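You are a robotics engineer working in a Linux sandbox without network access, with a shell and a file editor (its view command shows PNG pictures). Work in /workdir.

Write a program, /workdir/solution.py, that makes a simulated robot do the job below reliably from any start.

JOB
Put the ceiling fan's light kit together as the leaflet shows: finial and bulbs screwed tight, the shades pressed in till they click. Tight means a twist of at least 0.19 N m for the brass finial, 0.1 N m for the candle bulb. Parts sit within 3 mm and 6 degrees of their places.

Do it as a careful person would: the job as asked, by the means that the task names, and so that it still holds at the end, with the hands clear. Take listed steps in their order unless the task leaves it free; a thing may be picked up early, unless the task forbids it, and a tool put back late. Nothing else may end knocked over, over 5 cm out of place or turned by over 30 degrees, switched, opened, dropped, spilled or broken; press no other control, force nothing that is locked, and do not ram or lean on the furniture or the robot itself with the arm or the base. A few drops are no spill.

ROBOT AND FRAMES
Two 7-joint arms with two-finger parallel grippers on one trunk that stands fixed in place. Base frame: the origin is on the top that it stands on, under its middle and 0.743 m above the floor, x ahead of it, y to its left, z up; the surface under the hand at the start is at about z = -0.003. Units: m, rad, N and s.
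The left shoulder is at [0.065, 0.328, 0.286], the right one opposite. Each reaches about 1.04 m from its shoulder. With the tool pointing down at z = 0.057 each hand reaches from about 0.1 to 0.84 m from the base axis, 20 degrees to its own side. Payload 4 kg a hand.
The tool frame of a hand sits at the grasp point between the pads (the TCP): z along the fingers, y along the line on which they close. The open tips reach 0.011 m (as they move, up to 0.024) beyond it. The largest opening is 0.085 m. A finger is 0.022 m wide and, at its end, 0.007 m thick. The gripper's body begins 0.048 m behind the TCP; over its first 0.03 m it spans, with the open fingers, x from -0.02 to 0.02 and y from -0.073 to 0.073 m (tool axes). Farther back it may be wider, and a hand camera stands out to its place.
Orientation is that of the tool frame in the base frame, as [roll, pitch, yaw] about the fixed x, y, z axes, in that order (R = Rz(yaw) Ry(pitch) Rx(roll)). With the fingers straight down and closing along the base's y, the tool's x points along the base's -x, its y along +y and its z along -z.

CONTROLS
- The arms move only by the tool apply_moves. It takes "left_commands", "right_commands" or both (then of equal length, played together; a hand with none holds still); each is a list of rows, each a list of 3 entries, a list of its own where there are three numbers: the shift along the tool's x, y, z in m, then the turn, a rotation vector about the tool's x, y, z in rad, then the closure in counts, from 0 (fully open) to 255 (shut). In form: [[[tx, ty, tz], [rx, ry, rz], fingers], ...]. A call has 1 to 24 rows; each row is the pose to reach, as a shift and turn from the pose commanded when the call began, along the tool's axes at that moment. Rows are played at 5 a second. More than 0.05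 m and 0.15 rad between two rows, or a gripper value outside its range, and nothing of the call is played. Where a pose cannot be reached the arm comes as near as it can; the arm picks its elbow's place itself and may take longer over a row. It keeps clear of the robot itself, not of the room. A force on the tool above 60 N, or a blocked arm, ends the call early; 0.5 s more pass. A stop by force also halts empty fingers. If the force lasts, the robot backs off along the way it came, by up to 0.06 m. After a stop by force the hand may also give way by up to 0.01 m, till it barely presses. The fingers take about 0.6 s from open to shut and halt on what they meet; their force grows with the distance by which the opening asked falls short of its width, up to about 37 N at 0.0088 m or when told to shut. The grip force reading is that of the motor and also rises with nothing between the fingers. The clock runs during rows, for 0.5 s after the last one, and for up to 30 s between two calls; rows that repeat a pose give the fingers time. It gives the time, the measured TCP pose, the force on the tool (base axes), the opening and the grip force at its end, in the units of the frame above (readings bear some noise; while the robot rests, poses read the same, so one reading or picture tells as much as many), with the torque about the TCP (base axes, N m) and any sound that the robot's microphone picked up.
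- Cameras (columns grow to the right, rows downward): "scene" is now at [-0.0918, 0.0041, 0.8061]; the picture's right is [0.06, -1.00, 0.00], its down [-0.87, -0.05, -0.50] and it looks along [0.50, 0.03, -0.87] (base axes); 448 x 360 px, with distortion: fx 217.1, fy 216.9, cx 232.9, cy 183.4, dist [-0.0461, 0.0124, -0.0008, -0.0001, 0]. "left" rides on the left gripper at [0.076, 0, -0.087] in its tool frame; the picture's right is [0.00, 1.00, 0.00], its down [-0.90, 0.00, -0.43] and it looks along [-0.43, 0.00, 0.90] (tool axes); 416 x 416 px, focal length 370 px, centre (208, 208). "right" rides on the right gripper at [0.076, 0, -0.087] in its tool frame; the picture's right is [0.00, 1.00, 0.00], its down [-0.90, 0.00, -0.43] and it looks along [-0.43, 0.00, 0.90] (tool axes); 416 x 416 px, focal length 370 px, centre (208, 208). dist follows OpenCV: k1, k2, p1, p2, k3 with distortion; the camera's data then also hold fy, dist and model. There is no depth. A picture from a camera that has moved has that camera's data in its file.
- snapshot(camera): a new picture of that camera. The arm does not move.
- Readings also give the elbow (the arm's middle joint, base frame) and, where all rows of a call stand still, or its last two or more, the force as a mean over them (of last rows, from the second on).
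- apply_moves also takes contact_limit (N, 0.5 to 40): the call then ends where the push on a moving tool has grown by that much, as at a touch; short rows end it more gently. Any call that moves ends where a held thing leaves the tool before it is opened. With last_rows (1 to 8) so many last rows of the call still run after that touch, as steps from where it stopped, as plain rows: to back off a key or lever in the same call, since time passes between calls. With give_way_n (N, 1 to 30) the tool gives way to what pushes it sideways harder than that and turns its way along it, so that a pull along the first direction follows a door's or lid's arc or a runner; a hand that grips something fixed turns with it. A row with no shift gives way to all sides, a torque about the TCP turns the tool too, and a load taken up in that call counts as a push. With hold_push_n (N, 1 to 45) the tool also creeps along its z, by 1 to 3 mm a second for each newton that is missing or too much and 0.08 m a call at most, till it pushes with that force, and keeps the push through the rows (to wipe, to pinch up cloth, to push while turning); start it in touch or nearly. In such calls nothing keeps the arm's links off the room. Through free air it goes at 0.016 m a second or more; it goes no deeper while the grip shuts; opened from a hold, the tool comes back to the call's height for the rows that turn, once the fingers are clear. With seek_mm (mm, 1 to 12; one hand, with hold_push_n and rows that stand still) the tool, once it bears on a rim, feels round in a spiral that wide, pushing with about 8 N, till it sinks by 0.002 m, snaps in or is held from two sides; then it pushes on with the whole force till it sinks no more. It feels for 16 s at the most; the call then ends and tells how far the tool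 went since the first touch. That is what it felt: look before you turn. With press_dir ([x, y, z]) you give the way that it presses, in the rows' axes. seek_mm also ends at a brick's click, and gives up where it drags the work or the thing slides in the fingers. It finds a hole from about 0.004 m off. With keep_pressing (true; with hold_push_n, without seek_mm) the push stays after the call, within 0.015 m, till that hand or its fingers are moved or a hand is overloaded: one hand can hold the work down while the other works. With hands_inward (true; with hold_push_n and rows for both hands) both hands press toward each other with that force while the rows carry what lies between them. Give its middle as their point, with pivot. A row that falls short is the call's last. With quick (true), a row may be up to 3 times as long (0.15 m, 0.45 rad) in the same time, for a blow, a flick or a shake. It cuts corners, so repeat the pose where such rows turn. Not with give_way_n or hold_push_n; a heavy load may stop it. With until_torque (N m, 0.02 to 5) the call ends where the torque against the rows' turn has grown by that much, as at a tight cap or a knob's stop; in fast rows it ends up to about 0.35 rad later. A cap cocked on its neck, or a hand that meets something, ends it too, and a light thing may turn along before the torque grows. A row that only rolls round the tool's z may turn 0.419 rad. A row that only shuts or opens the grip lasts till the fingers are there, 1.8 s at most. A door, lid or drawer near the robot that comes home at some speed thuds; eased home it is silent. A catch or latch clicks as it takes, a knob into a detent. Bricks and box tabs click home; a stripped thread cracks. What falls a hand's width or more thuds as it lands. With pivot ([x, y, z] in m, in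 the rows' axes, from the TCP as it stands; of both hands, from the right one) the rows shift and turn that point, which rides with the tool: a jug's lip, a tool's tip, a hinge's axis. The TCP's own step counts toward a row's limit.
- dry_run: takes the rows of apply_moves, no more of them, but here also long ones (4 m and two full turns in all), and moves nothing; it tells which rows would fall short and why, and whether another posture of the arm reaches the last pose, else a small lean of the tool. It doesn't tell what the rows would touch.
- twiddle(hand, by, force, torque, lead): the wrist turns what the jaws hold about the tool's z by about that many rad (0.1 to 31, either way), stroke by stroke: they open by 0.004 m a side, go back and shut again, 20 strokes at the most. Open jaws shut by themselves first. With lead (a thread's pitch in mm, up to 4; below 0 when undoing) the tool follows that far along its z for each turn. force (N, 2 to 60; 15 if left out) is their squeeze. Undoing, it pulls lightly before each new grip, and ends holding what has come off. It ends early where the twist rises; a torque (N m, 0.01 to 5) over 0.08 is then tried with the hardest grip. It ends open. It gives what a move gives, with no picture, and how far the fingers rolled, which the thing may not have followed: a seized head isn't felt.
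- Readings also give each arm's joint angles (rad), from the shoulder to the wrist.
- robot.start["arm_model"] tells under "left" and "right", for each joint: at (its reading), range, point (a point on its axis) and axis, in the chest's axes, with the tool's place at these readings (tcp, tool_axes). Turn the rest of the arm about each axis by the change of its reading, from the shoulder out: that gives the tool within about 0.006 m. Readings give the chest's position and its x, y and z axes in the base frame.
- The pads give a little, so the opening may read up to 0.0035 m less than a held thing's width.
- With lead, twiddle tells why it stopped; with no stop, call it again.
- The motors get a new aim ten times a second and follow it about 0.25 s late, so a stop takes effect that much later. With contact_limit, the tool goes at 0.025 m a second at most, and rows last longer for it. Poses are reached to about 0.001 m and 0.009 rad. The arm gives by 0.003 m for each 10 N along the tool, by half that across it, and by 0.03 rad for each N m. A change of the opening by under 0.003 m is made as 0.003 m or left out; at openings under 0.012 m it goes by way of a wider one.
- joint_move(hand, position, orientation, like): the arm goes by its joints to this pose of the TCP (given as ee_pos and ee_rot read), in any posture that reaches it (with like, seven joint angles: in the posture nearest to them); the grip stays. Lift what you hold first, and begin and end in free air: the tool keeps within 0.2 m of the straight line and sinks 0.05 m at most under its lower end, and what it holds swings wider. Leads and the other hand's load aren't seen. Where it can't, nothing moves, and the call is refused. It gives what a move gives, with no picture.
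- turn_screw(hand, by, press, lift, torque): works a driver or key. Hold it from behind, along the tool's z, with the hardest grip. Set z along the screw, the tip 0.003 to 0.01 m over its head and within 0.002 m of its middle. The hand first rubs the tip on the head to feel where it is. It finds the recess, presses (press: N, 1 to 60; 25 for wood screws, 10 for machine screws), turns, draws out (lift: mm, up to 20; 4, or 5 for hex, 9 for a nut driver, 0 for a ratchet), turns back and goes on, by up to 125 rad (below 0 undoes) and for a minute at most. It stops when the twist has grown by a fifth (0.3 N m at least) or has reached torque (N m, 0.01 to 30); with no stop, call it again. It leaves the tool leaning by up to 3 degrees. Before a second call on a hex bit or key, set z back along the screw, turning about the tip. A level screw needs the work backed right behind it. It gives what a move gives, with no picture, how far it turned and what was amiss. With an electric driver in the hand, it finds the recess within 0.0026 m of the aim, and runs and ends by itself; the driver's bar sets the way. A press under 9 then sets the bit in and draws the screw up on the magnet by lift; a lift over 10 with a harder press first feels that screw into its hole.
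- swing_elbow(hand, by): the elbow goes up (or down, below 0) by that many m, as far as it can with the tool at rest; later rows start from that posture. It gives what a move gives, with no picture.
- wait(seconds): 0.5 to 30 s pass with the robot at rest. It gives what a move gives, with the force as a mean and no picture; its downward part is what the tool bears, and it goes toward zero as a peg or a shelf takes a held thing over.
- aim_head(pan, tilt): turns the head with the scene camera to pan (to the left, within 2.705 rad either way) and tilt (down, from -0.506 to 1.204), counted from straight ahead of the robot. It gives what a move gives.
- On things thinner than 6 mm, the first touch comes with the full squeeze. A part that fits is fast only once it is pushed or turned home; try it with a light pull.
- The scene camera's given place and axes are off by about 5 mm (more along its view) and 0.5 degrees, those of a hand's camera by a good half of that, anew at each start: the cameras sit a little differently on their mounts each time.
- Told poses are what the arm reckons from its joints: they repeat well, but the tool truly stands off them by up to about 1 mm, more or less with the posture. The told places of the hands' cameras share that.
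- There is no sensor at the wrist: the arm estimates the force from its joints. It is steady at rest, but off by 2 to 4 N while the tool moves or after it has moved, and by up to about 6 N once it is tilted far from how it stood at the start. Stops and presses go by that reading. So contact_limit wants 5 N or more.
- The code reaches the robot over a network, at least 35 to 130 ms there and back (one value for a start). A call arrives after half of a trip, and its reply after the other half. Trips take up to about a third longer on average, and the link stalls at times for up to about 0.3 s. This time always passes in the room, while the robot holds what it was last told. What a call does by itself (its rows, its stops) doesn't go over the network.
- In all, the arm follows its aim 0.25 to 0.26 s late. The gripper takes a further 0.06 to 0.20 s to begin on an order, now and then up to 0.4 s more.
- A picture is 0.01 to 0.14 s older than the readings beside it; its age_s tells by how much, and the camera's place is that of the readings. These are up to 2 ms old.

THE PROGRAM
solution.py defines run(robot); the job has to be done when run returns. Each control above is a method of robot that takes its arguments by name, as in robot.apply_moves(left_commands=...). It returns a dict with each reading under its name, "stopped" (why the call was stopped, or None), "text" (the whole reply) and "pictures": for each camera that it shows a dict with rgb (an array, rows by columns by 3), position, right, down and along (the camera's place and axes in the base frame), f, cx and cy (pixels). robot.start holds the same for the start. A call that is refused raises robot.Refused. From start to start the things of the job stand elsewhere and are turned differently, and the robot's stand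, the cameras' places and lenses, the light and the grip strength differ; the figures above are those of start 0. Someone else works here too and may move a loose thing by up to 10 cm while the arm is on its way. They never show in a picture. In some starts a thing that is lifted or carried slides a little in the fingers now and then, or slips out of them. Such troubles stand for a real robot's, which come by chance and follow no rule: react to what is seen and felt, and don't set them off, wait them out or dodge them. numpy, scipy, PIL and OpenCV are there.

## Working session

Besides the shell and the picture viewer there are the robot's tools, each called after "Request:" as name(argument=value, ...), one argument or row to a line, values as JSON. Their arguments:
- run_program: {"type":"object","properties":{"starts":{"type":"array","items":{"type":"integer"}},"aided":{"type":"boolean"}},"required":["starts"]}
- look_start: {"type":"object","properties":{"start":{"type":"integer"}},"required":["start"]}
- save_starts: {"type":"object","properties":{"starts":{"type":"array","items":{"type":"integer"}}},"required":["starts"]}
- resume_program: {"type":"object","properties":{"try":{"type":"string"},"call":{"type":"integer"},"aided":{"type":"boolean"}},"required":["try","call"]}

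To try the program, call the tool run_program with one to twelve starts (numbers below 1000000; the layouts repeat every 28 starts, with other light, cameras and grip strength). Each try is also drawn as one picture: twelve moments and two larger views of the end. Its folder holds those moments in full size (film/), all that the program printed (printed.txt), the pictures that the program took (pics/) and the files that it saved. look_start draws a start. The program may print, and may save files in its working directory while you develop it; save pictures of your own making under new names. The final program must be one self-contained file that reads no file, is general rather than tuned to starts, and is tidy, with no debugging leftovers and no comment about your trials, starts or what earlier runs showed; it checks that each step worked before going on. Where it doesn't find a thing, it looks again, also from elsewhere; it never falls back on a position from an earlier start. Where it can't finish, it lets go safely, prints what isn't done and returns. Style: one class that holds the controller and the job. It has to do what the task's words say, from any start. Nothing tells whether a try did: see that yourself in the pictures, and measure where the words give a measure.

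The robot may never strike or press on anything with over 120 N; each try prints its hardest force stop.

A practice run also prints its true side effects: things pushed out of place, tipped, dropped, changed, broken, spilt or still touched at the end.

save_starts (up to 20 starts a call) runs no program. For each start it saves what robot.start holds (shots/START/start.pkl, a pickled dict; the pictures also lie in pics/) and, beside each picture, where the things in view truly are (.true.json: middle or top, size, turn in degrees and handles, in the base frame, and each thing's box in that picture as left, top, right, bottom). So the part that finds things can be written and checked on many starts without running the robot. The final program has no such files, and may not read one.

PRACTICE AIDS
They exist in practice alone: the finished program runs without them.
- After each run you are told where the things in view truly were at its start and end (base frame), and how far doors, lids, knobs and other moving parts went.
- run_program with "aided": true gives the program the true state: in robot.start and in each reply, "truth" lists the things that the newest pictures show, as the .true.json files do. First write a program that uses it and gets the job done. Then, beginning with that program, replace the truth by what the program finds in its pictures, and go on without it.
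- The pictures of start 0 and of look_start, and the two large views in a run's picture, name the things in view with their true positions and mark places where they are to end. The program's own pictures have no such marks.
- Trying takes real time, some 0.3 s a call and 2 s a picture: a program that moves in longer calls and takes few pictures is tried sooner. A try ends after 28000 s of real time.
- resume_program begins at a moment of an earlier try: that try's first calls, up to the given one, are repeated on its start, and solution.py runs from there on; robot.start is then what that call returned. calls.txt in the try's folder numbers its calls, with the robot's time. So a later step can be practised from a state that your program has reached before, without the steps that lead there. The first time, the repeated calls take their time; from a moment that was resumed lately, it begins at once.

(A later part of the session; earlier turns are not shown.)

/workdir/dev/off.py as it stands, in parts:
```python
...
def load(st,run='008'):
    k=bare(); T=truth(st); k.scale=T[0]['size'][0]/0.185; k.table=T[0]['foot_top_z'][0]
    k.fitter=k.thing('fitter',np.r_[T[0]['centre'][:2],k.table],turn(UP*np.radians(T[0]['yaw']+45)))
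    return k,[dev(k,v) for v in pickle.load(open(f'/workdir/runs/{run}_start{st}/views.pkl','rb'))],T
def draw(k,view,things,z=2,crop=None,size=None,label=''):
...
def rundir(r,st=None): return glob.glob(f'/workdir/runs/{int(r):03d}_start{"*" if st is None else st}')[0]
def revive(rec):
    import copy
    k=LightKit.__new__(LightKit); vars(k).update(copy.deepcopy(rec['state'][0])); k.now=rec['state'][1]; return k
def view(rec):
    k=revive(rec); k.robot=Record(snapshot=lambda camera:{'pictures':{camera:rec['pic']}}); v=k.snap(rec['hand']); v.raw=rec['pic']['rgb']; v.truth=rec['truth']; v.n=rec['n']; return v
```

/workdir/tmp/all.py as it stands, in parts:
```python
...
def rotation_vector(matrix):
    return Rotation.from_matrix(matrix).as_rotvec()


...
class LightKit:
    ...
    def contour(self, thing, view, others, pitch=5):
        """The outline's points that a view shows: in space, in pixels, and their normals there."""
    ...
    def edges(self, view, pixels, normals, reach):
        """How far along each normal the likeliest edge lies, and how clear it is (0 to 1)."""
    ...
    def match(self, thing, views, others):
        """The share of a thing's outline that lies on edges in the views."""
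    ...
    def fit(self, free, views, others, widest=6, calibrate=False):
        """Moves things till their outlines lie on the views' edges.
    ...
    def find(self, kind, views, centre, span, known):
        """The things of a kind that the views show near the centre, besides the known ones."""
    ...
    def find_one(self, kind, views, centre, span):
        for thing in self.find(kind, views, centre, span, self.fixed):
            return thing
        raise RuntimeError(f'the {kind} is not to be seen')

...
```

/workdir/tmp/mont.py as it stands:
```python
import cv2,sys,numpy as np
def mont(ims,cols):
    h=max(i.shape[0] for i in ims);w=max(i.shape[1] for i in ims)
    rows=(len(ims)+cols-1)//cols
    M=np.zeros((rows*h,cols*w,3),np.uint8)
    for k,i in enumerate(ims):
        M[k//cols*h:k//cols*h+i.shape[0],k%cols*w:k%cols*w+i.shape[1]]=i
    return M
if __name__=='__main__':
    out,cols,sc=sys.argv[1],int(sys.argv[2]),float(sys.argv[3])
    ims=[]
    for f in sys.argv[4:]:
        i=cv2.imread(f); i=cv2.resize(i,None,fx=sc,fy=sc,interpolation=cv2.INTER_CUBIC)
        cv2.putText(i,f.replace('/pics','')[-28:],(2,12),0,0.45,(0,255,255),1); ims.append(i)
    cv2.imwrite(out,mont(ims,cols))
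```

```bash
cd /workdir && cat src/c_see.py; cat dev/hooks.py; cat dev/build.sh; cat dev/off.py
```

```text
    # ------------------------------------------------------------------ shapes

    def thing(self, kind, p, R):
        return Record(kind=kind, p=np.array(p, float), R=R, score=0.0)

    def things(self, but=None):
        return [t for t in self.fixed + self.loose + [self.fitter, self.leaflet] if t is not None and t is not but]

    def scale_of(self, thing):
        return 1 if thing.kind in ('column', 'mast', 'leaflet') else self.scale

    def height(self, kind):
        return SECTION[kind][:, 1].max() * self.scale if kind in SECTION else 0.012 if kind == 'board' else 0.1

    def radius(self, kind):
        return SECTION[kind][:, 0].max() * self.scale

    def middle(self, thing):
        return thing.p + thing.R[:, 2] * self.height(thing.kind) / 2

    def seat(self, index, rise=0.0, fitter=None):
        """A point on the axis of cup 0 to 3, or of the stud (None), in the kit's own scale."""
        fitter = fitter or self.fitter
        out = 0 if index is None else CUP_CIRCLE * level(index * np.pi / 2)
        return fitter.p + fitter.R @ (out + rise * UP) * self.scale

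    def solids(self, thing):
        """The solids of revolution, as (section, origin, axes), that make up a thing."""
        if thing.kind == 'fitter':
            parts = [('hub', None, 0)] + [('cup', k, 0) for k in range(4)]
            parts += [(kind, k, rise) for (kind, k), rise in self.mounted.items()]
            return [(SECTION[kind] * self.scale, self.seat(k, rise, thing), thing.R)
                    for kind, k, rise in parts]
        if thing.kind == 'board':
            return [(SECTION['holder'] * self.scale, thing.p + thing.R @ at * self.scale, thing.R) for at in HOLDERS]
        return [(SECTION[thing.kind] * self.scale_of(thing), thing.p, thing.R)] if thing.kind in SECTION else []

    def seated(self, kind, index):
        return self.thing(kind, self.seat(index, self.mounted[kind, index]), self.fitter.R)

    def load(self, hand):
        """What a hand holds, in the base frame."""
        (p, R), part = self.pose(hand), self.held[hand]
        return self.thing(part.kind, p + R @ part.p, R @ part.R)

    @staticmethod
    def as_held(part, p, R, grip):
        return Record(kind=part.kind, p=R.T @ (part.p - p), R=R.T @ part.R, grip=grip)

    def marks(self, thing):
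        """A few points spread over a thing, to tell how well it is in sight."""
        if thing.kind == 'fitter':
            return np.array([self.seat(index, 0.06, thing) for index in (None, 0, 1, 2, 3)])
        if thing.kind == 'board':
            return thing.p + (HOLDERS * self.scale + 0.02 * UP) @ thing.R.T
        axis = np.linspace(thing.p, 2 * self.middle(thing) - thing.p, 3)
        return (axis[:, None] + 0.7 * self.radius(thing.kind) * level(around(5)) @ thing.R.T).reshape(-1, 3)

    def gaps(self, balls, things):
        """How far each ball keeps clear of the things, up to ROOM."""
        if balls.size > 80000:
            return np.concatenate([self.gaps(half, things) for half in np.array_split(balls, 2)])
        points, radii = balls[..., :3].reshape(-1, 3), balls[..., 3].ravel()
        gap = np.full(len(points), ROOM)
        for thing in things:
            if thing.kind in FACE:
                local = (points - thing.p) @ thing.R / self.scale_of(thing)
                near = np.flatnonzero(local[:, 2] < PRISM[thing.kind][:, 1].max() + radii + ROOM)
                x, y, z = local[near].T
                ways = np.array([np.abs(x) - FACE[thing.kind][1, 0], beyond(PRISM[thing.kind], y, z)])
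                away = np.linalg.norm(np.maximum(ways, 0), axis=0) + np.minimum(ways.max(0), 0)
                gap[near] = np.minimum(gap[near], away - radii[near] - 0.01 * (thing.kind == 'leaflet'))
            for section, p, R in self.solids(thing):
                near = np.flatnonzero(cdist([p], points)[0] < np.hypot(*section.T).max() + radii + ROOM)
                x, y, h = ((points[near] - p) @ R).T
                gap[near] = np.minimum(gap[near], beyond(section, np.hypot(x, y), h) - radii[near])
        return gap.reshape(balls.shape[:-1])

    def cones(self, things):
        """All faces of the things: origins, axes, and the section's first and last points."""
        rows = [np.hstack([np.tile(np.r_[p, R[:, 2]], (len(section) - 1, 1)), section[:-1], section[1:]])
                for thing in things for section, p, R in self.solids(thing)]
        return np.split(np.vstack(rows + [np.zeros((0, 10))]), [3, 6, 8], axis=1)

    def outline(self, thing, eye, spacing):
        """Points on the contours and creases of a thing as seen from eye, with their tangents."""
        points, tangents = [], []
        if thing.kind in FACE:
            corners = thing.p + self.scale_of(thing) * FACE[thing.kind] @ thing.R.T
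            sides = np.roll(corners, -1, 0) - corners
            points, tangents = [corners + share * sides for share in np.linspace(0.03, 0.97, 20)], [unit(sides)] * 20
        for section, p, R in self.solids(thing):
            local = R.T @ (eye - p)
            away, bearing = np.hypot(*local[:2]), np.arctan2(local[1], local[0])
            steps = np.diff(section, axis=0)
            dr, dh = unit(steps).T
            swing, base = dh * away, -dh * section[:-1, 0] - dr * (local[2] - section[:-1, 1])
            for i, (r, h) in enumerate(section[:-1]):
                if abs(base[i]) < swing[i]:
                    count = int(np.ceil(np.hypot(*steps[i]) / spacing))
                    along = section[i] + (np.arange(count)[:, None] + 0.5) / count * steps[i]
                    for out in level(bearing + np.array([-1, 1]) * np.arccos(-base[i] / swing[i])):
                        plane = np.array([out, UP]) @ R.T
                        points.append(p + along @ plane)
                        tangents.append(np.tile([dr[i], dh[i]] @ plane, (count, 1)))
                if i == 0:
                    continue
                angles = around(max(8, int(2 * np.pi * r / spacing)))
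                before, after = (swing[i - 1:i + 1, None] * np.cos(angles) + base[i - 1:i + 1, None]) > 0
                bend = np.arctan2(dr[i - 1] * dh[i] - dh[i - 1] * dr[i], dr[i - 1] * dr[i] + dh[i - 1] * dh[i])
                angles = bearing + angles[(before != after) & (bend > 0) | before & after & (bend > 0.75)]
                points.append(p + (r * level(angles) + h * UP) @ R.T)
                tangents.append(level(angles + np.pi / 2) @ R.T)
        return np.vstack(points), np.vstack(tangents)

    def hidden(self, points, eye, things, balls):
        """Which of the points the things or the balls hide from the eye."""
        rays = unit(eye - points)
        far = np.linalg.norm(eye - points, axis=1)[:, None]
        to_ball = balls[:, :3] - points[:, None]
        t = np.einsum('pbk,pk->pb', to_ball, rays)
        missed = np.sum(to_ball ** 2, 2) - t ** 2
        hit = ((missed < (balls[:, 3] + 0.002) ** 2) & (t > 0) & (t < far)).any(1)
        origin, axis, first, last = self.cones(things)
        dr, dh = unit(last - first).T
        start = points[:, None] - origin
        h0, h1 = np.einsum('pck,ck->pc', start, axis), rays @ axis.T
        xx, xd, dd = np.sum(start ** 2, 2) - h0 ** 2, np.einsum('pck,pk->pc', start, rays) - h0 * h1, 1 - h1 ** 2
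        e0, e1 = dh * first[:, 0] + dr * (h0 - first[:, 1]), dr * h1
        a, b = dh ** 2 * dd - e1 ** 2, dh ** 2 * xd - e0 * e1
        square = e0 ** 2 * dd - 2 * e0 * e1 * xd + e1 ** 2 * xx - dh ** 2 * (xx * dd - xd ** 2)
        for sign in (-1, 1):
            t = (sign * np.abs(dh) * np.sqrt(np.abs(square)) - b) / (a + 1e-15)
            r = np.sqrt(np.abs(xx + 2 * t * xd + t * t * dd)) - first[:, 0]
            h = h0 + t * h1 - first[:, 1]
            along = r * dr + h * dh
            hit |= ((np.abs(r * dh - h * dr) < 1e-6) & (along > 0) & (t > 0.003) & (t < far)
                    & (along < np.linalg.norm(last - first, axis=1))).any(1)
        return hit

    # ------------------------------------------------------------------ pictures

    def snap(self, hand):
        """A view: a hand's picture made ready for edge finding, with its camera's data."""
        picture = self.robot.snapshot(camera=hand)['pictures'][hand]
        rgb = cv2.GaussianBlur(picture['rgb'].astype(np.float32), (0, 0), 0.8)
        at = np.array(picture['position'])
        balls = np.vstack([self.standing_balls(hand) for hand in HANDS])
        balls = balls[np.linalg.norm(balls[:, :3] - at, axis=1) > balls[:, 3] + 0.02]
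        return Record(hand=hand, rgb=rgb, image=np.log(rgb + 40), ridges=None, balls=balls, at=at,
                      f=picture['f'], centre=np.array([picture['cx'], picture['cy']]) - 0.5,
                      axes=np.column_stack([picture[k] for k in ('right', 'down', 'along')]))

    def eye(self, view):
        mount = self.mount[view.hand]
        return view.at + view.axes @ mount[:3], view.axes @ turn(mount[3:])

    def project(self, view, points):
        eye, axes = self.eye(view)
        local = (points - eye) @ axes
        return local[..., :2] / np.maximum(local[..., 2:], 0.01) * view.f + view.centre

    @staticmethod
    def inside(view, pixels):
        return ((pixels > 2) & (pixels < np.array(view.rgb.shape[1::-1]) - 3)).all(-1)

    @staticmethod
    def sample(image, pixels):
        return cv2.remap(image, pixels.astype(np.float32), None, cv2.INTER_LINEAR,
                         borderMode=cv2.BORDER_REPLICATE)

    def contour(self, thing, view, others, pitch=5):
        """The outline's points that a view shows: in space, in pixels, and their normals there."""
        eye = self.eye(view)[0]
        points, tangents = self.outline(thing, eye, pitch * np.linalg.norm(eye - self.middle(thing)) / view.f)
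        pixels = self.project(view, points)
        normals = unit(self.project(view, points + 1e-4 * tangents) - pixels)[:, ::-1] * [1, -1]
        seen = self.inside(view, pixels)
        seen[seen] = ~self.hidden(points[seen], eye, [thing] + [t for t in others if t is not thing], view.balls)
        return points[seen], pixels[seen], normals[seen]

    def edges(self, view, pixels, normals, reach):
        """How far along each normal the likeliest edge lies, and how clear it is (0 to 1)."""
        steps = np.arange(-np.ceil(reach) - 1, np.ceil(reach) + 1.1, 0.5)
        line = pixels[:, None] + steps[:, None] * normals[:, None]
        side = normals[:, None, ::-1] * [1, -1]
        left, right = self.sample(view.image, line - side), self.sample(view.image, line + side)
        both = (left + right) / 2
        slope = np.linalg.norm(both[:, 2:] - both[:, :-2], axis=2)
        askew = np.linalg.norm(right - left, axis=2)[:, 2:-2] / 2
        before, peak, after = slope[:, :-2], slope[:, 1:-1], slope[:, 2:]
        clear = np.maximum(peak - 1.5 * askew - 0.005, 0) * (peak >= before) * (peak >= after)
        clear /= clear + 0.025
        best = np.arange(len(pixels)), np.argmax(clear * np.exp(-0.5 * (steps[2:-2] / reach) ** 2), 1)
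        shift = 0.25 * (before - after)[best] / np.minimum((before - 2 * peak + after)[best], -1e-6)
        return steps[2:-2][best[1]] + np.clip(shift, -0.25, 0.25), clear[best]

    def match(self, thing, views, others):
        """The share of a thing's outline that lies on edges in the views."""
        marks = [np.zeros(6)]
        for view in views:
            _, pixels, normals = self.contour(thing, view, others, 3)
            if len(pixels):
                slack = 0.8 + 0.0007 * view.f / np.linalg.norm(view.at - thing.p)
                off, clear = self.edges(view, pixels, normals, slack)
                marks.append(clear * np.exp(-0.5 * (off / slack) ** 2))
        return float(np.concatenate(marks).mean())

    def fit(self, free, views, others, widest=6, calibrate=False):
        """Moves things till their outlines lie on the views' edges.

        free pairs each thing with how far it is likely to be off along and about its own axes.
        Edges are sought within widest pixels at first, then ever nearer. Each view may be off a
        little as a whole, since the arm is. With calibrate, the cameras' mounts and the kit's
        scale are fitted too.
        """
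        things = [thing for thing, _ in free]
        others = things + [t for t in others if all(t is not u for u in things)]
        first_view, first_mount = 6 * len(free), 6 * len(free) + 3 * len(views)
        loose = np.r_[np.ravel([spread for _, spread in free]), np.full(3 * len(views), 0.0005),
                      np.r_[np.tile([0.003, 0.003, 0.006, 0.006, 0.006, 0.006], 2), 0.04] * calibrate]
        moved = np.zeros(len(loose))
        if calibrate:
            moved[first_mount:] = np.r_[self.mount['left'], self.mount['right'], self.scale - 1] / loose[first_mount:]
        views = [Record(**vars(view)) for view in views]
        for reach in [r for r in (10, 8, 7, 6, 4, 3, 2, 1.5) if r <= widest]:
            rows, offs, weights = [], [], []
            for (i, thing), (j, view) in itertools.product(enumerate(things), enumerate(views)):
                points, pixels, normals = self.contour(thing, view, others, 4)
                if not len(points):
                    continue
                off, clear = self.edges(view, pixels, normals, reach)
                eye, axes = self.eye(view)
                local = (points - eye) @ axes
                pull = np.column_stack([normals, -np.sum(normals * local[:, :2], 1) / local[:, 2]])
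                pull *= view.f / local[:, 2:]
                world = pull @ axes.T
                row = np.zeros((len(points), len(loose)))
                row[:, 6 * i:6 * i + 3] = world @ thing.R
                row[:, 6 * i + 3:6 * i + 6] = np.cross(points - self.middle(thing), world) @ thing.R
                row[:, first_view + 3 * j:first_view + 3 * j + 3] = -world
                k = first_mount + 6 * (view.hand == 'right')
                row[:, k:k + 6] = -np.hstack([pull, np.cross(local, pull)])
                row[:, -1] = np.sum(world * (points - thing.p), 1)
                rows.append(row * loose)
                offs.append(off)
                weights.append(clear)
            if not rows:
                return
            rows, offs, weights = np.vstack(rows), np.concatenate(offs), np.concatenate(weights)
            step = np.zeros(len(loose))
            for spread in np.array([1, 0.6, 0.4, 0.3, 0.3]) * reach:
                weighted = rows.T * (weights / (1 + ((offs - rows @ step) / spread) ** 2) ** 2 / reach)
                step = np.linalg.solve(weighted @ rows + np.eye(len(loose)), weighted @ offs - moved)
            moved += step
            step *= loose
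            for thing, change in zip(things, step[:first_view].reshape(-1, 6)):
                middle = self.middle(thing) + thing.R @ change[:3]
                thing.R = thing.R @ turn(change[3:])
                thing.p = thing.p + middle - self.middle(thing)
            for view, change in zip(views, step[first_view:first_mount].reshape(-1, 3)):
                view.at = view.at + change
            for hand, change in zip(HANDS, step[first_mount:-1].reshape(2, 6)):
                self.mount[hand] = self.mount[hand] + change
            self.scale *= 1 + step[-1]


# ---------------------------------------------------------------- DEV HOOKS
import pickle, time, copy, traceback
np.set_printoptions(precision=4, suppress=True, linewidth=200)
_T = open('trace.txt', 'w'); _V = open('views.pkl', 'wb'); _D = [0]; _N = [0]; _TR = [None]; _C0 = time.process_time()
def _log(k, *a):
    print('%6.1f %5.0f ' % (k.now['t'], time.process_time() - _C0) + ' ' * _D[0] + ' '.join(str(x) for x in a), file=_T, flush=True)
def _fmt(k, x):
    if isinstance(x, Record):
        if hasattr(x, 'kind'):
            m = k.middle(x); e = ''
            c = [np.array(t['centre']) - m for t in (_TR[0] or []) if t['name'].endswith(x.kind)]
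            if c: e = ' err' + str(np.round(min(c, key=np.linalg.norm) * 1e3, 1))
            return '<%s %s %s %.2f%s>' % (x.kind, m, np.round(x.R[:, 2 if x.kind in SECTION else 0], 2), x.score, e)
        if hasattr(x, 'rgb'): return 'v%d' % x.n
        if hasattr(x, 'direct'):
            if not hasattr(x, 'hand'): return 'noplan'
            R = x.part.R @ x.held.R.T
            return 'plan(%.1f %s direct=%s z=%s lean=%.0f)' % (x.worth, x.hand, x.direct, np.round(R[:, 2], 2), np.degrees(np.arccos(np.clip(-x.held.R[2, 2], -1, 1))))
        return 'rec'
    if isinstance(x, (list, tuple)): return '[' + ' '.join(_fmt(k, y) for y in x) + ']' if len(x) < 5 else '[..]'
    if isinstance(x, np.ndarray): return str(x) if x.size <= 7 else '.'
    if isinstance(x, float): return '%.4f' % x
    return str(x)[:90]
def _wrap(name, post=None, pre=False):
    f = getattr(LightKit, name)
    def g(k, *a, **kw):
        if pre: _log(k, '>' + name, *[_fmt(k, x) for x in a]); _D[0] += 1
        try: r = f(k, *a, **kw)
        except Exception as e:
            _log(k, '!' + name, repr(e)[:300]); raise
        finally: _D[0] -= pre
        if post: post(k, r, *a, **kw)
        elif not pre or r is not None: _log(k, name, *[_fmt(k, x) for x in a], '->', _fmt(k, r))
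        return r
    setattr(LightKit, name, g)
def _state(k): return {n: v for n, v in vars(k).items() if n not in ('robot', 'now')}, {n: v for n, v in k.now.items() if n != 'pictures'}
class _Spy:
    def __init__(s, r): s.r = r; s.n = 0
    def __getattr__(s, n):
        f = getattr(s.r, n)
        if n in ('start', 'Refused'): return f
        def g(**kw):
            s.last = f(**kw); s.n += 1; return s.last
        return g
def _snap(k, v, hand):
    v.n = _N[0]; _N[0] += 1; r = k.robot.last; _TR[0] = r.get('truth')
    pickle.dump(dict(n=v.n, hand=hand, pic=r['pictures'][hand], balls=v.balls, truth=r.get('truth'), state=_state(k)), _V); _V.flush()
    _log(k, 'snap', hand, 'v%d' % v.n, np.round(v.at, 3), np.round(v.axes[:, 2], 2))
def _call(k, r, control, **kw):
    h = kw.get('hand') or ('left' if 'left_commands' in kw else 'right'); n = k.now
    e = ' dq %.2f' % np.abs(k.joints(h) - kw['like']).max() + ' q' + str(np.round(k.joints(h), 2)) if 'like' in kw else ' F%s M%s w%s rows%d' % (n[h + '_ft_force'], n[h + '_moment'][2], n[h + '_gripper_width'], len(kw.get(h + '_commands', [])))
    _log(k, '#%d' % k.robot.n, control[:5], h[0], n[h + '_ee_pos'], e, (r or '')[:110], n.get('heard') or '')
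def _move(k, r, hand, p, R, **kw):
    e = k.pose(hand)[0] - p
    if np.linalg.norm(e) > 0.0008: _log(k, '   off', np.round(e * 1e3, 1))
_wrap('snap', _snap); _wrap('call', _call); _wrap('move', _move)
_find = LightKit.find; _refit = LightKit.refit
_wrap('refit', lambda k, r, t, views, *a, **kw: _log(k, 'refit', _fmt(k, t), _fmt(k, views), r))
_refit2 = LightKit.refit
def _quiet(k, *a):
    LightKit.refit = _refit
    try: return _find(k, *a)
    finally: LightKit.refit = _refit2
LightKit.find = _quiet
_wrap('find', lambda k, r, kind, *a: [_log(k, 'found', _fmt(k, t)) for t in r[:6]] or _log(k, 'found no', kind))
_wrap('plans', lambda k, r, part: _log(k, 'plans', _fmt(k, part), len(r), _fmt(k, r[:1])))
for _n in ('gauge', 'has_dropped', 'measure_load'): _wrap(_n)
for _n in ('fetch', 'set_in', 'screw', 'press', 'put_down', 'take_stock', 'get_ready', 'search', 'hold_fitter', 'withdraw', 'let_go', 'secure_bulb'): _wrap(_n, pre=True)
_step = LightKit.next_step
def _next(k):
    pickle.dump(_state(k)[0], open('state%d.pkl' % k.robot.n, 'wb')); _log(k, 'STEP at call', k.robot.n, 'scale %.3f table %.4f' % (k.scale, k.table))
    if len(k.done) >= STOP_AFTER: raise SystemExit
    return _step(k)
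LightKit.next_step = _next
_stock = LightKit.take_stock; _S = [0]
def _st(k):
    _S[0] += 1
    if _S[0] > MAX_SETBACKS: raise SystemExit
    return _stock(k)
LightKit.take_stock = _st
def run(robot):
    robot = _Spy(robot)
    if RESUME:
        k = LightKit.__new__(LightKit); vars(k).update(pickle.load(open(RESUME, 'rb'))); k.robot, k.now = robot, robot.start
        robot.n = int(RESUME.split('state')[-1][:-4])
        if 'left_ee_pos' not in k.now: k.now = robot.wait(seconds=0.5)
        LightKit.get_ready = lambda k: None
    else: k = LightKit(robot)
    try: k.assemble()
    except SystemExit: print('stopped early')
    except Exception: print(traceback.format_exc()[-120:]); _log(k, traceback.format_exc())
    print('t', k.now['t'], 'cpu %.0f' % (time.process_time() - _C0), 'calls', robot.n, 'pics', _N[0], 'undone', k.undone(), 'MB', __import__('resource').getrusage(0).ru_maxrss // 1024)
#!/bin/bash
# usage: build.sh [final | STOP_AFTER MAX_SETBACKS [RESUME]]
cd /workdir; cat src/*.py > solution.py
if [ "$1" != final ]; then printf '\n\nSTOP_AFTER, MAX_SETBACKS, RESUME = %s, %s, "%s"\n' ${1:-99} ${2:-99} "${3:+/workdir/$3}" >> solution.py; cat dev/hooks.py >> solution.py; fi
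python3 -m py_compile solution.py && wc -l solution.py
"""offline helpers"""
import pickle,json,glob,time,sys,os
os.environ['OMP_NUM_THREADS']='1'; os.environ['OPENBLAS_NUM_THREADS']='1'
sys.path.insert(0,'/workdir/tmp')
from mont import mont
_src=''.join(open(f).read() for f in sorted(glob.glob('/workdir/src/*.py'))); open('/workdir/tmp/all.py','w').write(_src)
exec(compile(_src,'/workdir/tmp/all.py','exec'))
cv2.setNumThreads(1)
np.set_printoptions(precision=4,suppress=True,linewidth=170)
STARTS=[0,1,2,4,5,6,7,8,9,10,12,13]
def truth(st): return json.load(open(f'/workdir/shots/{st}/pics/000_scene.true.json'))['things']
def bare():
    k=LightKit.__new__(LightKit); k.scale=1.0; k.mounted={}; k.mount={c:np.zeros(6) for c in ('left','right','scene')}; k.table=0.0; k.loose=[]; k.fitter=None; k.leaflet=None
    return k
def dev(k,v):
    if 'tool' in v:
        b=hand_balls(v.get('width',0.085)); b[:,:3]=b[:,:3]@v['tool'][1].T+v['tool'][0]
    else: b=np.zeros((0,4))
    w=k.develop(v['cam'],v,b); w.tag=v['tag']; w.raw=v['rgb']; w.truth=v.get('truth'); return w
def load(st,run='008'):
    k=bare(); T=truth(st); k.scale=T[0]['size'][0]/0.185; k.table=T[0]['foot_top_z'][0]
    k.fitter=k.thing('fitter',np.r_[T[0]['centre'][:2],k.table],turn(UP*np.radians(T[0]['yaw']+45)))
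    return k,[dev(k,v) for v in pickle.load(open(f'/workdir/runs/{run}_start{st}/views.pkl','rb'))],T
def draw(k,view,things,z=2,crop=None,size=None,label=''):
    im=cv2.resize(view.raw[...,::-1],None,fx=z,fy=z,interpolation=cv2.INTER_CUBIC)
    for t in things:
        _,px,_=k.contour(t,view,things,3)
        for u in (px+0.5)*z-0.5: cv2.circle(im,(int(round(u[0])),int(round(u[1]))),1 if z>=2 else 0,{'bulb':(0,0,255),'holder':(0,255,0)}.get(t.kind,(255,0,0)),-1)
    if crop is not None:
        c=(k.project(view,crop[0])+0.5)*z; r=int(crop[1]*view.f/np.linalg.norm(view.at-crop[0])*z)
        im=cv2.getRectSubPix(im,(2*r,2*r),(float(c[0]),float(c[1])))
    if size: im=cv2.resize(im,(size,size),interpolation=cv2.INTER_AREA)
    cv2.putText(im,label,(2,14),0,0.5,(255,255,0),2)
    return im
FLAT=[0.01,0.01,0.01,0,0,0.1]
def stream(f):
    out=[]; f=open(f,'rb')
    while True:
        try: out.append(pickle.load(f))
        except Exception: return out
def rundir(r,st=None): return glob.glob(f'/workdir/runs/{int(r):03d}_start{"*" if st is None else st}')[0]
def revive(rec):
    import copy
    k=LightKit.__new__(LightKit); vars(k).update(copy.deepcopy(rec['state'][0])); k.now=rec['state'][1]; return k
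def view(rec):
    k=revive(rec); k.robot=Record(snapshot=lambda camera:{'pictures':{camera:rec['pic']}}); v=k.snap(rec['hand']); v.raw=rec['pic']['rgb']; v.truth=rec['truth']; v.n=rec['n']; return v
```

```bash
cd /workdir && cat tmp/lf.py; cat dev/sub.py; cat tmp/t.sh; cat tmp/sv.py; ls runs | tail -30; df -h /workdir | tail -1
```

```text
exec(open('/workdir/dev/off.py').read())
ims=[]
for run,st in ((44,12),(44,2),(45,115),(45,118)):
    S=stream(rundir(run,st)+'/views.pkl')[:13]; k=revive(S[12])
    for n in range(4):
        v=view(S[n]); im=draw(k,v,[],1.1,label=f'{st} v{n}')
        for u in (k.contour(k.leaflet,v,k.things())[1]+.5)*1.1: cv2.circle(im,(int(u[0]),int(u[1])),1,(0,0,255),-1)
        ims.append(im)
cv2.imwrite('tmp/v.png',mont(ims,4))
for d in sorted(glob.glob('runs/044_start*')):
    S=stream(d+'/views.pkl')[:13]; k=revive(S[12]); t=[t for r in S for t in r['truth'] if 'leaflet' in t['name']][0]
    print(d[9:],np.round(t['size'],3),t['yaw'],'%.1f'%(np.degrees(np.arctan2(k.leaflet.R[1,0],k.leaflet.R[0,0]))),np.round(k.leaflet.R.T@(np.array(t['centre'])-k.leaflet.p),3),'%.2f'%k.leaflet.score,'%.2f'%k.scale,np.round(k.leaflet.p[2]-k.table,4), np.round(k.leaflet.p-k.fitter.p,2))
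def sub(f,a,b,n=1):
    f='/workdir/src/'+{'a':'a_head','b':'b_arm','c':'c_see','d':'d_find','e':'e_job'}[f]+'.py' if len(f)==1 else f
    s=open(f).read(); assert a in s,(f,a); open(f,'w').write(s.replace(a,b) if n==0 else s.replace(a,b,n))
def redef(f,name,text):
    """replace a whole method"""
    import re
    f='/workdir/src/'+{'a':'a_head','b':'b_arm','c':'c_see','d':'d_find','e':'e_job'}[f]+'.py'
    s=open(f).read(); a=s.index('    def %s('%name); m=re.search(r'\n\n(    def |    @|    # ---|\ndef )',s[a:]); b=a+m.start()+1 if m else len(s)
    open(f,'w').write(s[:a]+text.strip('\n')+'\n'+s[b:] if text else s[:a]+s[b+1:])
#!/bin/bash
# t.sh RUN START FROM_T TO_T [grep -v pattern] : compact trace between two robot times
f=$(printf '/workdir/runs/%03d_start%s/trace.txt' $1 $2)
awk -v a=$3 -v b=$4 '$1>=a && $1<=b' $f | grep -v "${5:-#[0-9]* joint}" | sed 's/stopped in row/row/; s/; the commanded.*one *//; s/; the commanded.*//; s/  */ /g' | cut -c1-${W:-190}
# sv.py RUN START cols zoom n1 n2 ... : views with the beliefs held at the NEXT snapshot (suffix 'b' = before, 'r' = raw)
exec(open('/workdir/dev/off.py').read())
S=stream(rundir(sys.argv[1],sys.argv[2])+'/views.pkl'); ims=[]
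for a in sys.argv[5:]:
    n=int(a.rstrip('br')); v=view(S[n]); k=revive(S[n if a[-1]=='b' else min(n+1,len(S)-1)]); k.now=S[n]['state'][1]
    T=[] if a[-1]=='r' else [t for t in k.things() if t.kind not in('mast','column')]+[k.load(h) for h in HANDS if k.held[h]]
    ims.append(draw(k,v,T,float(sys.argv[4]),label=f'v{n} {v.hand}'))
cv2.imwrite('/workdir/tmp/v.png',mont(ims,int(sys.argv[3])))
043_start31
043_start33
043_start36
043_start37
043_start4
043_start41
043_start57
043_start6
044_start1
044_start12
044_start2
044_start28
044_start31
044_start33
044_start36
044_start37
044_start4
044_start41
044_start57
044_start6
045_start112
045_start115
045_start118
045_start119
045_start122
045_start124
045_start14
045_start146
045_start16
045_start17
/dev/vda        252G  6.5G   75G   8% /
```

```bash
cd /workdir && W=170 tmp/t.sh 45 17 0 130 | head -70
```

```text
 0.0 0 >get_ready
 1.0 0 #1 apply l [0.4217, 0.4638, 0.3603] F[-1.4, -0.5, -1.9] M-0.16 w0.0851 rows2 
 1.7 0 #2 apply r [0.3759, 0.0176, 0.3604] F[-0.3, 0.5, 0.2] M-0.08 w0.0851 rows1 
 16.8 0 snap left v0 [0.32 0.176 0.733] [ 0.22 -0.16 -0.96]
 20.1 0 snap left v1 [0.164 0.086 0.765] [ 0.4 -0.29 -0.87]
 28.9 0 snap right v2 [ 0.399 -0.301 0.706] [ 0.15 0.47 -0.87]
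 35.2 0 snap right v3 [-0.081 -0.593 0.344] [ 0.77 0.56 -0.29]
 40.0 6 found <fitter [0.4853 0.0709 0.05 ] [0.69 0.72 0. ] 0.67>
 40.0 16 found <leaflet [ 0.567 -0.0789 0.0519] [ 0.99 -0.14 0. ] 0.54>
 59.2 16 snap left v4 [0.572 0.34 0.227] [-0.26 -0.81 -0.52]
 62.6 16 snap left v5 [0.503 0.01 0.287] [-0.08 0.25 -0.96]
 66.4 16 snap left v6 [0.263 0.001 0.197] [ 0.81 0.26 -0.52]
 78.1 16 snap right v7 [ 0.482 -0.156 0.291] [ 0. 0.7 -0.72]
 85.9 17 snap right v8 [0.504 0.135 0.286] [-0.09 -0.25 -0.96]
 89.2 17 snap right v9 [0.263 0.145 0.195] [ 0.81 -0.26 -0.52]
 95.6 18 >search [..] .
 99.2 18 snap left v10 [0.319 0.159 0.448] [-0.25 0.08 -0.96]
 104.1 19 snap left v11 [-0.024 0.128 0.403] [ 0.48 0.16 -0.87]
 104.1 28 found <board [0.2171 0.2146 0.0003] [1. 0.03 0. ] 0.63>
 104.1 28 found <board [0.2184 0.1713 0.0001] [-1. -0.03 0. ] 0.52>
 104.1 29 found <cover [0.2492 0.293 0.0112] [ 0.01 -0.03 1. ] 0.84>
 104.1 30 found no shade
 104.1 35 found <bulb [0.2526 0.1582 0.0432] [ 0.03 -0. 1. ] 0.73>
 104.1 35 found <bulb [0.2507 0.2297 0.0433] [0.01 0.01 1. ] 0.73>
 104.1 35 found <bulb [0.0673 0.2218 0.0105] [-0.34 -0.94 0.02] 0.71>
 104.1 35 found <bulb [0.1781 0.1047 0.0164] [0.78 0.62 0.1 ] 0.69>
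 104.1 37 found <finial [0.1685 0.2902 0.0169] [-0.02 -0.03 1. ] 0.65>
```

```bash
cd /workdir && cat > tmp/lf2.py <<'EOF'
exec(open('/workdir/dev/off.py').read())
import itertools as it
def head(f,n):
    out=[]; f=open(f,'rb')
    for i in range(n): out.append(pickle.load(f))
    return out
for d in sorted(glob.glob('runs/%s_start*'%sys.argv[1])):
    S=head(d+'/views.pkl',13); kk=revive(S[12]); k=revive(S[3]); V=[view(S[n]) for n in range(3)]
    k.fitter=k.find_one('fitter',V[::2],(0.5,0.05),0.24)
    k.fit([(k.fitter,[0.01,0.01,0.006,0,0,0.1])],V,k.fixed,10,calibrate=True)
    L=k.find('leaflet',V,k.fitter.p,0.36,k.fixed)
    print(d[9:],'old %.2f'%kk.leaflet.score,[('%.2f'%l.score,np.round((l.p-kk.leaflet.p)*1e3).tolist(),round(np.degrees(rotation_vector(l.R@kk.leaflet.R.T)[2]),1)) for l in L[:3]],np.round(S[3]['pic']['position'],2),np.round(kk.leaflet.p-kk.fitter.p,2)[:2],np.round(kk.fitter.p,2)[:2],flush=True)
EOF
(python3 tmp/lf2.py 044 > tmp/o1.txt 2>&1 &) ; python3 tmp/lf2.py 045 > tmp/o2.txt 2>&1; sleep 25; cat tmp/o1.txt tmp/o2.txt; sed -n 1,22p runs/045_start17/trace.txt | cut -c1-200
```

```text
start1 old 0.59 [('0.65', [-0.0, 0.0, 0.0], np.float64(-0.0)), ('0.45', [-58.0, -10.0, -0.0], np.float64(-0.0))] [-0.08 -0.59  0.34] [-0.09 -0.21] [0.46 0.13]
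start12 old 0.59 [('0.63', [0.0, -0.0, -1.0], np.float64(0.0))] [-0.08 -0.59  0.34] [-0.02 -0.18] [0.53 0.19]
start2 old 0.51 [('0.53', [1.0, -1.0, -3.0], np.float64(0.4))] [-0.08 -0.59  0.34] [ 0.12 -0.17] [0.51 0.12]
start28 old 0.54 [('0.60', [-0.0, 1.0, 0.0], np.float64(0.0))] [-0.08 -0.59  0.34] [-0.02 -0.15] [0.44 0.01]
start31 old 0.54 [('0.55', [-0.0, 0.0, 0.0], np.float64(0.1))] [-0.08 -0.59  0.34] [ 0.1 -0.2] [0.47 0.05]
start33 old 0.57 [('0.61', [-1.0, 1.0, -1.0], np.float64(0.3))] [-0.08 -0.59  0.34] [-0.06 -0.21] [0.47 0.08]
start36 old 0.56 [('0.64', [-0.0, 0.0, -1.0], np.float64(0.0))] [-0.08 -0.59  0.34] [ 0.06 -0.18] [0.48 0.02]
start37 old 0.59 [('0.65', [1.0, -1.0, 3.0], np.float64(-0.3)), ('0.50', [-112.0, -4.0, 4.0], np.float64(-0.1))] [-0.08 -0.59  0.34] [-0.02 -0.21] [0.48 0.11]
start4 old 0.53 [('0.59', [-1.0, 3.0, -4.0], np.float64(0.2)), ('0.53', [-105.0, 19.0, -4.0], np.float64(-0.1))] [-0.08 -0.59  0.34] [-0.04 -0.16] [0.42 0.01]
start41 old 0.54 [('0.60', [-0.0, 1.0, 3.0], np.float64(-0.2)), ('0.49', [-112.0, 21.0, 3.0], np.float64(0.5))] [-0.08 -0.59  0.34] [-0.08 -0.14] [ 0.5 -0. ]
start57 old 0.56 [('0.61', [1.0, -0.0, 1.0], np.float64(-0.5))] [-0.08 -0.59  0.34] [-0.09 -0.21] [0.46 0.13]
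start6 old 0.58 [('0.60', [0.0, 4.0, -2.0], np.float64(-0.1)), ('0.48', [-108.0, 35.0, -1.0], np.float64(0.3))] [-0.08 -0.59  0.34] [ 0.04 -0.19] [0.49 0.1 ]
start112 old 0.57 [('0.61', [0.0, 2.0, -2.0], np.float64(0.0))] [-0.08 -0.59  0.34] [-0.02 -0.15] [0.44 0.01]
start115 old 0.50 [('0.50', [0.0, -0.0, 1.0], np.float64(-0.1))] [-0.08 -0.59  0.34] [ 0.1 -0.2] [0.47 0.05]
start118 old 0.49 [('0.53', [-0.0, 2.0, -0.0], np.float64(-0.1))] [-0.08 -0.59  0.34] [ 0.04 -0.18] [0.49 0.1 ]
start119 old 0.59 [('0.64', [-1.0, 2.0, 0.0], np.float64(-0.1))] [-0.08 -0.59  0.34] [ 0.01 -0.17] [0.53 0.11]
start122 old 0.55 [('0.59', [-0.0, 0.0, -0.0], np.float64(-0.0))] [-0.08 -0.59  0.34] [ 0.09 -0.19] [0.52 0.16]
start124 old 0.59 [('0.66', [-1.0, 1.0, 2.0], np.float64(0.0)), ('0.46', [-109.0, -21.0, 1.0], np.float64(0.0))] [-0.08 -0.59  0.34] [-0.02 -0.18] [0.53 0.19]
start14 old 0.53 [('0.55', [-2.0, 4.0, 2.0], np.float64(-0.0))] [-0.08 -0.59  0.34] [-0.1  -0.14] [0.51 0.03]
start146 old 0.56 [('0.60', [-1.0, 2.0, 1.0], np.float64(-0.0))] [-0.08 -0.59  0.34] [ 0.04 -0.18] [0.49 0.1 ]
start16 old 0.54 [('0.61', [-0.0, -0.0, -0.0], np.float64(0.0))] [-0.08 -0.59  0.34] [-0.07 -0.18] [0.52 0.09]
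start17 old 0.54 [('0.62', [0.0, -1.0, -1.0], np.float64(-0.0))] [-0.08 -0.59  0.34] [ 0.08 -0.15] [0.48 0.07]
   0.0     0 >get_ready
   1.0     0  #1 apply l [0.4217, 0.4638, 0.3603]  F[-1.4, -0.5, -1.9] M-0.16 w0.0851 rows2  
   1.7     0  #2 apply r [0.3759, 0.0176, 0.3604]  F[-0.3, 0.5, 0.2] M-0.08 w0.0851 rows1  
   5.2     0  #3 joint l [0.3265, 0.4921, 0.4515]  dq 0.02 q[-0.53 -0.1   0.02  1.5  -0.    1.6  -2.  ]  
   9.5     0  #4 joint r [0.3253, -0.4922, 0.4512]  dq 0.10 q[-0.45 -0.1   0.08  1.5   0.01  1.6   1.99]  
  16.8     0  #5 joint l [0.3193, 0.1763, 0.6169]  dq 0.01 q[ 0.34 -0.39  0.    1.37 -0.19  1.47  0.24]  
  16.8     0  snap left v0 [0.32  0.176 0.733] [ 0.22 -0.16 -0.96]
  20.1     0  #7 joint l [0.2145, 0.084, 0.6602]  dq 0.02 q[ 0.54 -0.42  0.    1.3  -0.44  1.54  1.1 ]  
  20.1     0  snap left v1 [0.164 0.086 0.765] [ 0.4  -0.29 -0.87]
  23.6     0  #9 joint l [0.3256, 0.4917, 0.4509]  dq 0.06 q[-0.49 -0.1   0.06  1.51  0.    1.6   1.09]  
  28.9     0  #10 joint r [0.3856, -0.2523, 0.6019]  dq 0.02 q[-0.47 -0.28 -0.01  1.46 -0.75  1.58  0.4 ]  
  28.9     0  snap right v2 [ 0.399 -0.301  0.706] [ 0.15  0.47 -0.87]
  32.0     0  #12 joint r [0.266, -0.5404, 0.4318]  dq 0.14 q[-1.19 -0.    0.13  1.6  -0.5   1.74  0.05]  
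  35.2     0  #13 joint r [0.012, -0.5251, 0.3417]  dq 0.07 q[-2.13  0.29  0.07  1.74 -0.26  1.91 -0.28]  
  35.2     0  snap right v3 [-0.081 -0.593  0.344] [ 0.77  0.56 -0.29]
  40.0     0  #15 joint r [0.3259, -0.4916, 0.4517]  dq 0.05 q[-0.6  -0.1  -0.04  1.5  -0.01  1.6  -0.28]  
  40.0     6  found <fitter [0.4853 0.0709 0.05  ] [0.69 0.72 0.  ] 0.67>
  40.0    16  found <leaflet [ 0.567  -0.0789  0.0519] [ 0.99 -0.14  0.  ] 0.54>
  59.2    16  #16 joint l [0.5134, 0.2501, 0.1826]  dq 0.01 q[-0.36  0.6  -0.    1.87 -0.99  1.11  0.61]  
  59.2    16  snap left v4 [0.572 0.34  0.227] [-0.26 -0.81 -0.52]
  62.6    16  #18 joint l [0.4844, 0.0675, 0.1875]  dq 0.03 q[ 0.46  0.48 -0.03  1.66 -0.14  0.88  0.86]  
  62.6    16  snap left v5 [0.503 0.01  0.287] [-0.08  0.25 -0.96]
```

```bash
cd /workdir && cat > tmp/lf3.py <<'EOF'
exec(open('/workdir/dev/off.py').read())
def head(f,n):
    out=[]; f=open(f,'rb')
    for i in range(n): out.append(pickle.load(f))
    return out
ims=[]
for run,st in ((45,115),(44,4)):
    S=head(rundir(run,st)+'/views.pkl',13); k=revive(S[12])
    for n in range(3):
        v=view(S[n]); im=draw(k,v,[],1.2,label=f'{st} v{n}')
        _,px,no=k.contour(k.leaflet,v,k.fixed,3); off,cl=k.edges(v,px,no,1.2); sc=cl*np.exp(-0.5*(off/1.2)**2)
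        for u,s in zip((px+.5)*1.2,sc): cv2.circle(im,(int(u[0]),int(u[1])),2,(0,int(255*s),int(255*(1-s))),-1)
        ims.append(im); print(st,n,'%.2f %.2f'%(k.match(k.leaflet,[v],k.fixed),k.match(k.leaflet,[v],k.fixed+[k.fitter])))
cv2.imwrite('tmp/v.png',mont(ims,3))
EOF
python3 tmp/lf3.py
```

```text
115 0 0.37 0.37
115 1 0.44 0.44
115 2 0.51 0.51
4 0 0.44 0.44
4 1 0.48 0.48
4 2 0.45 0.45
```

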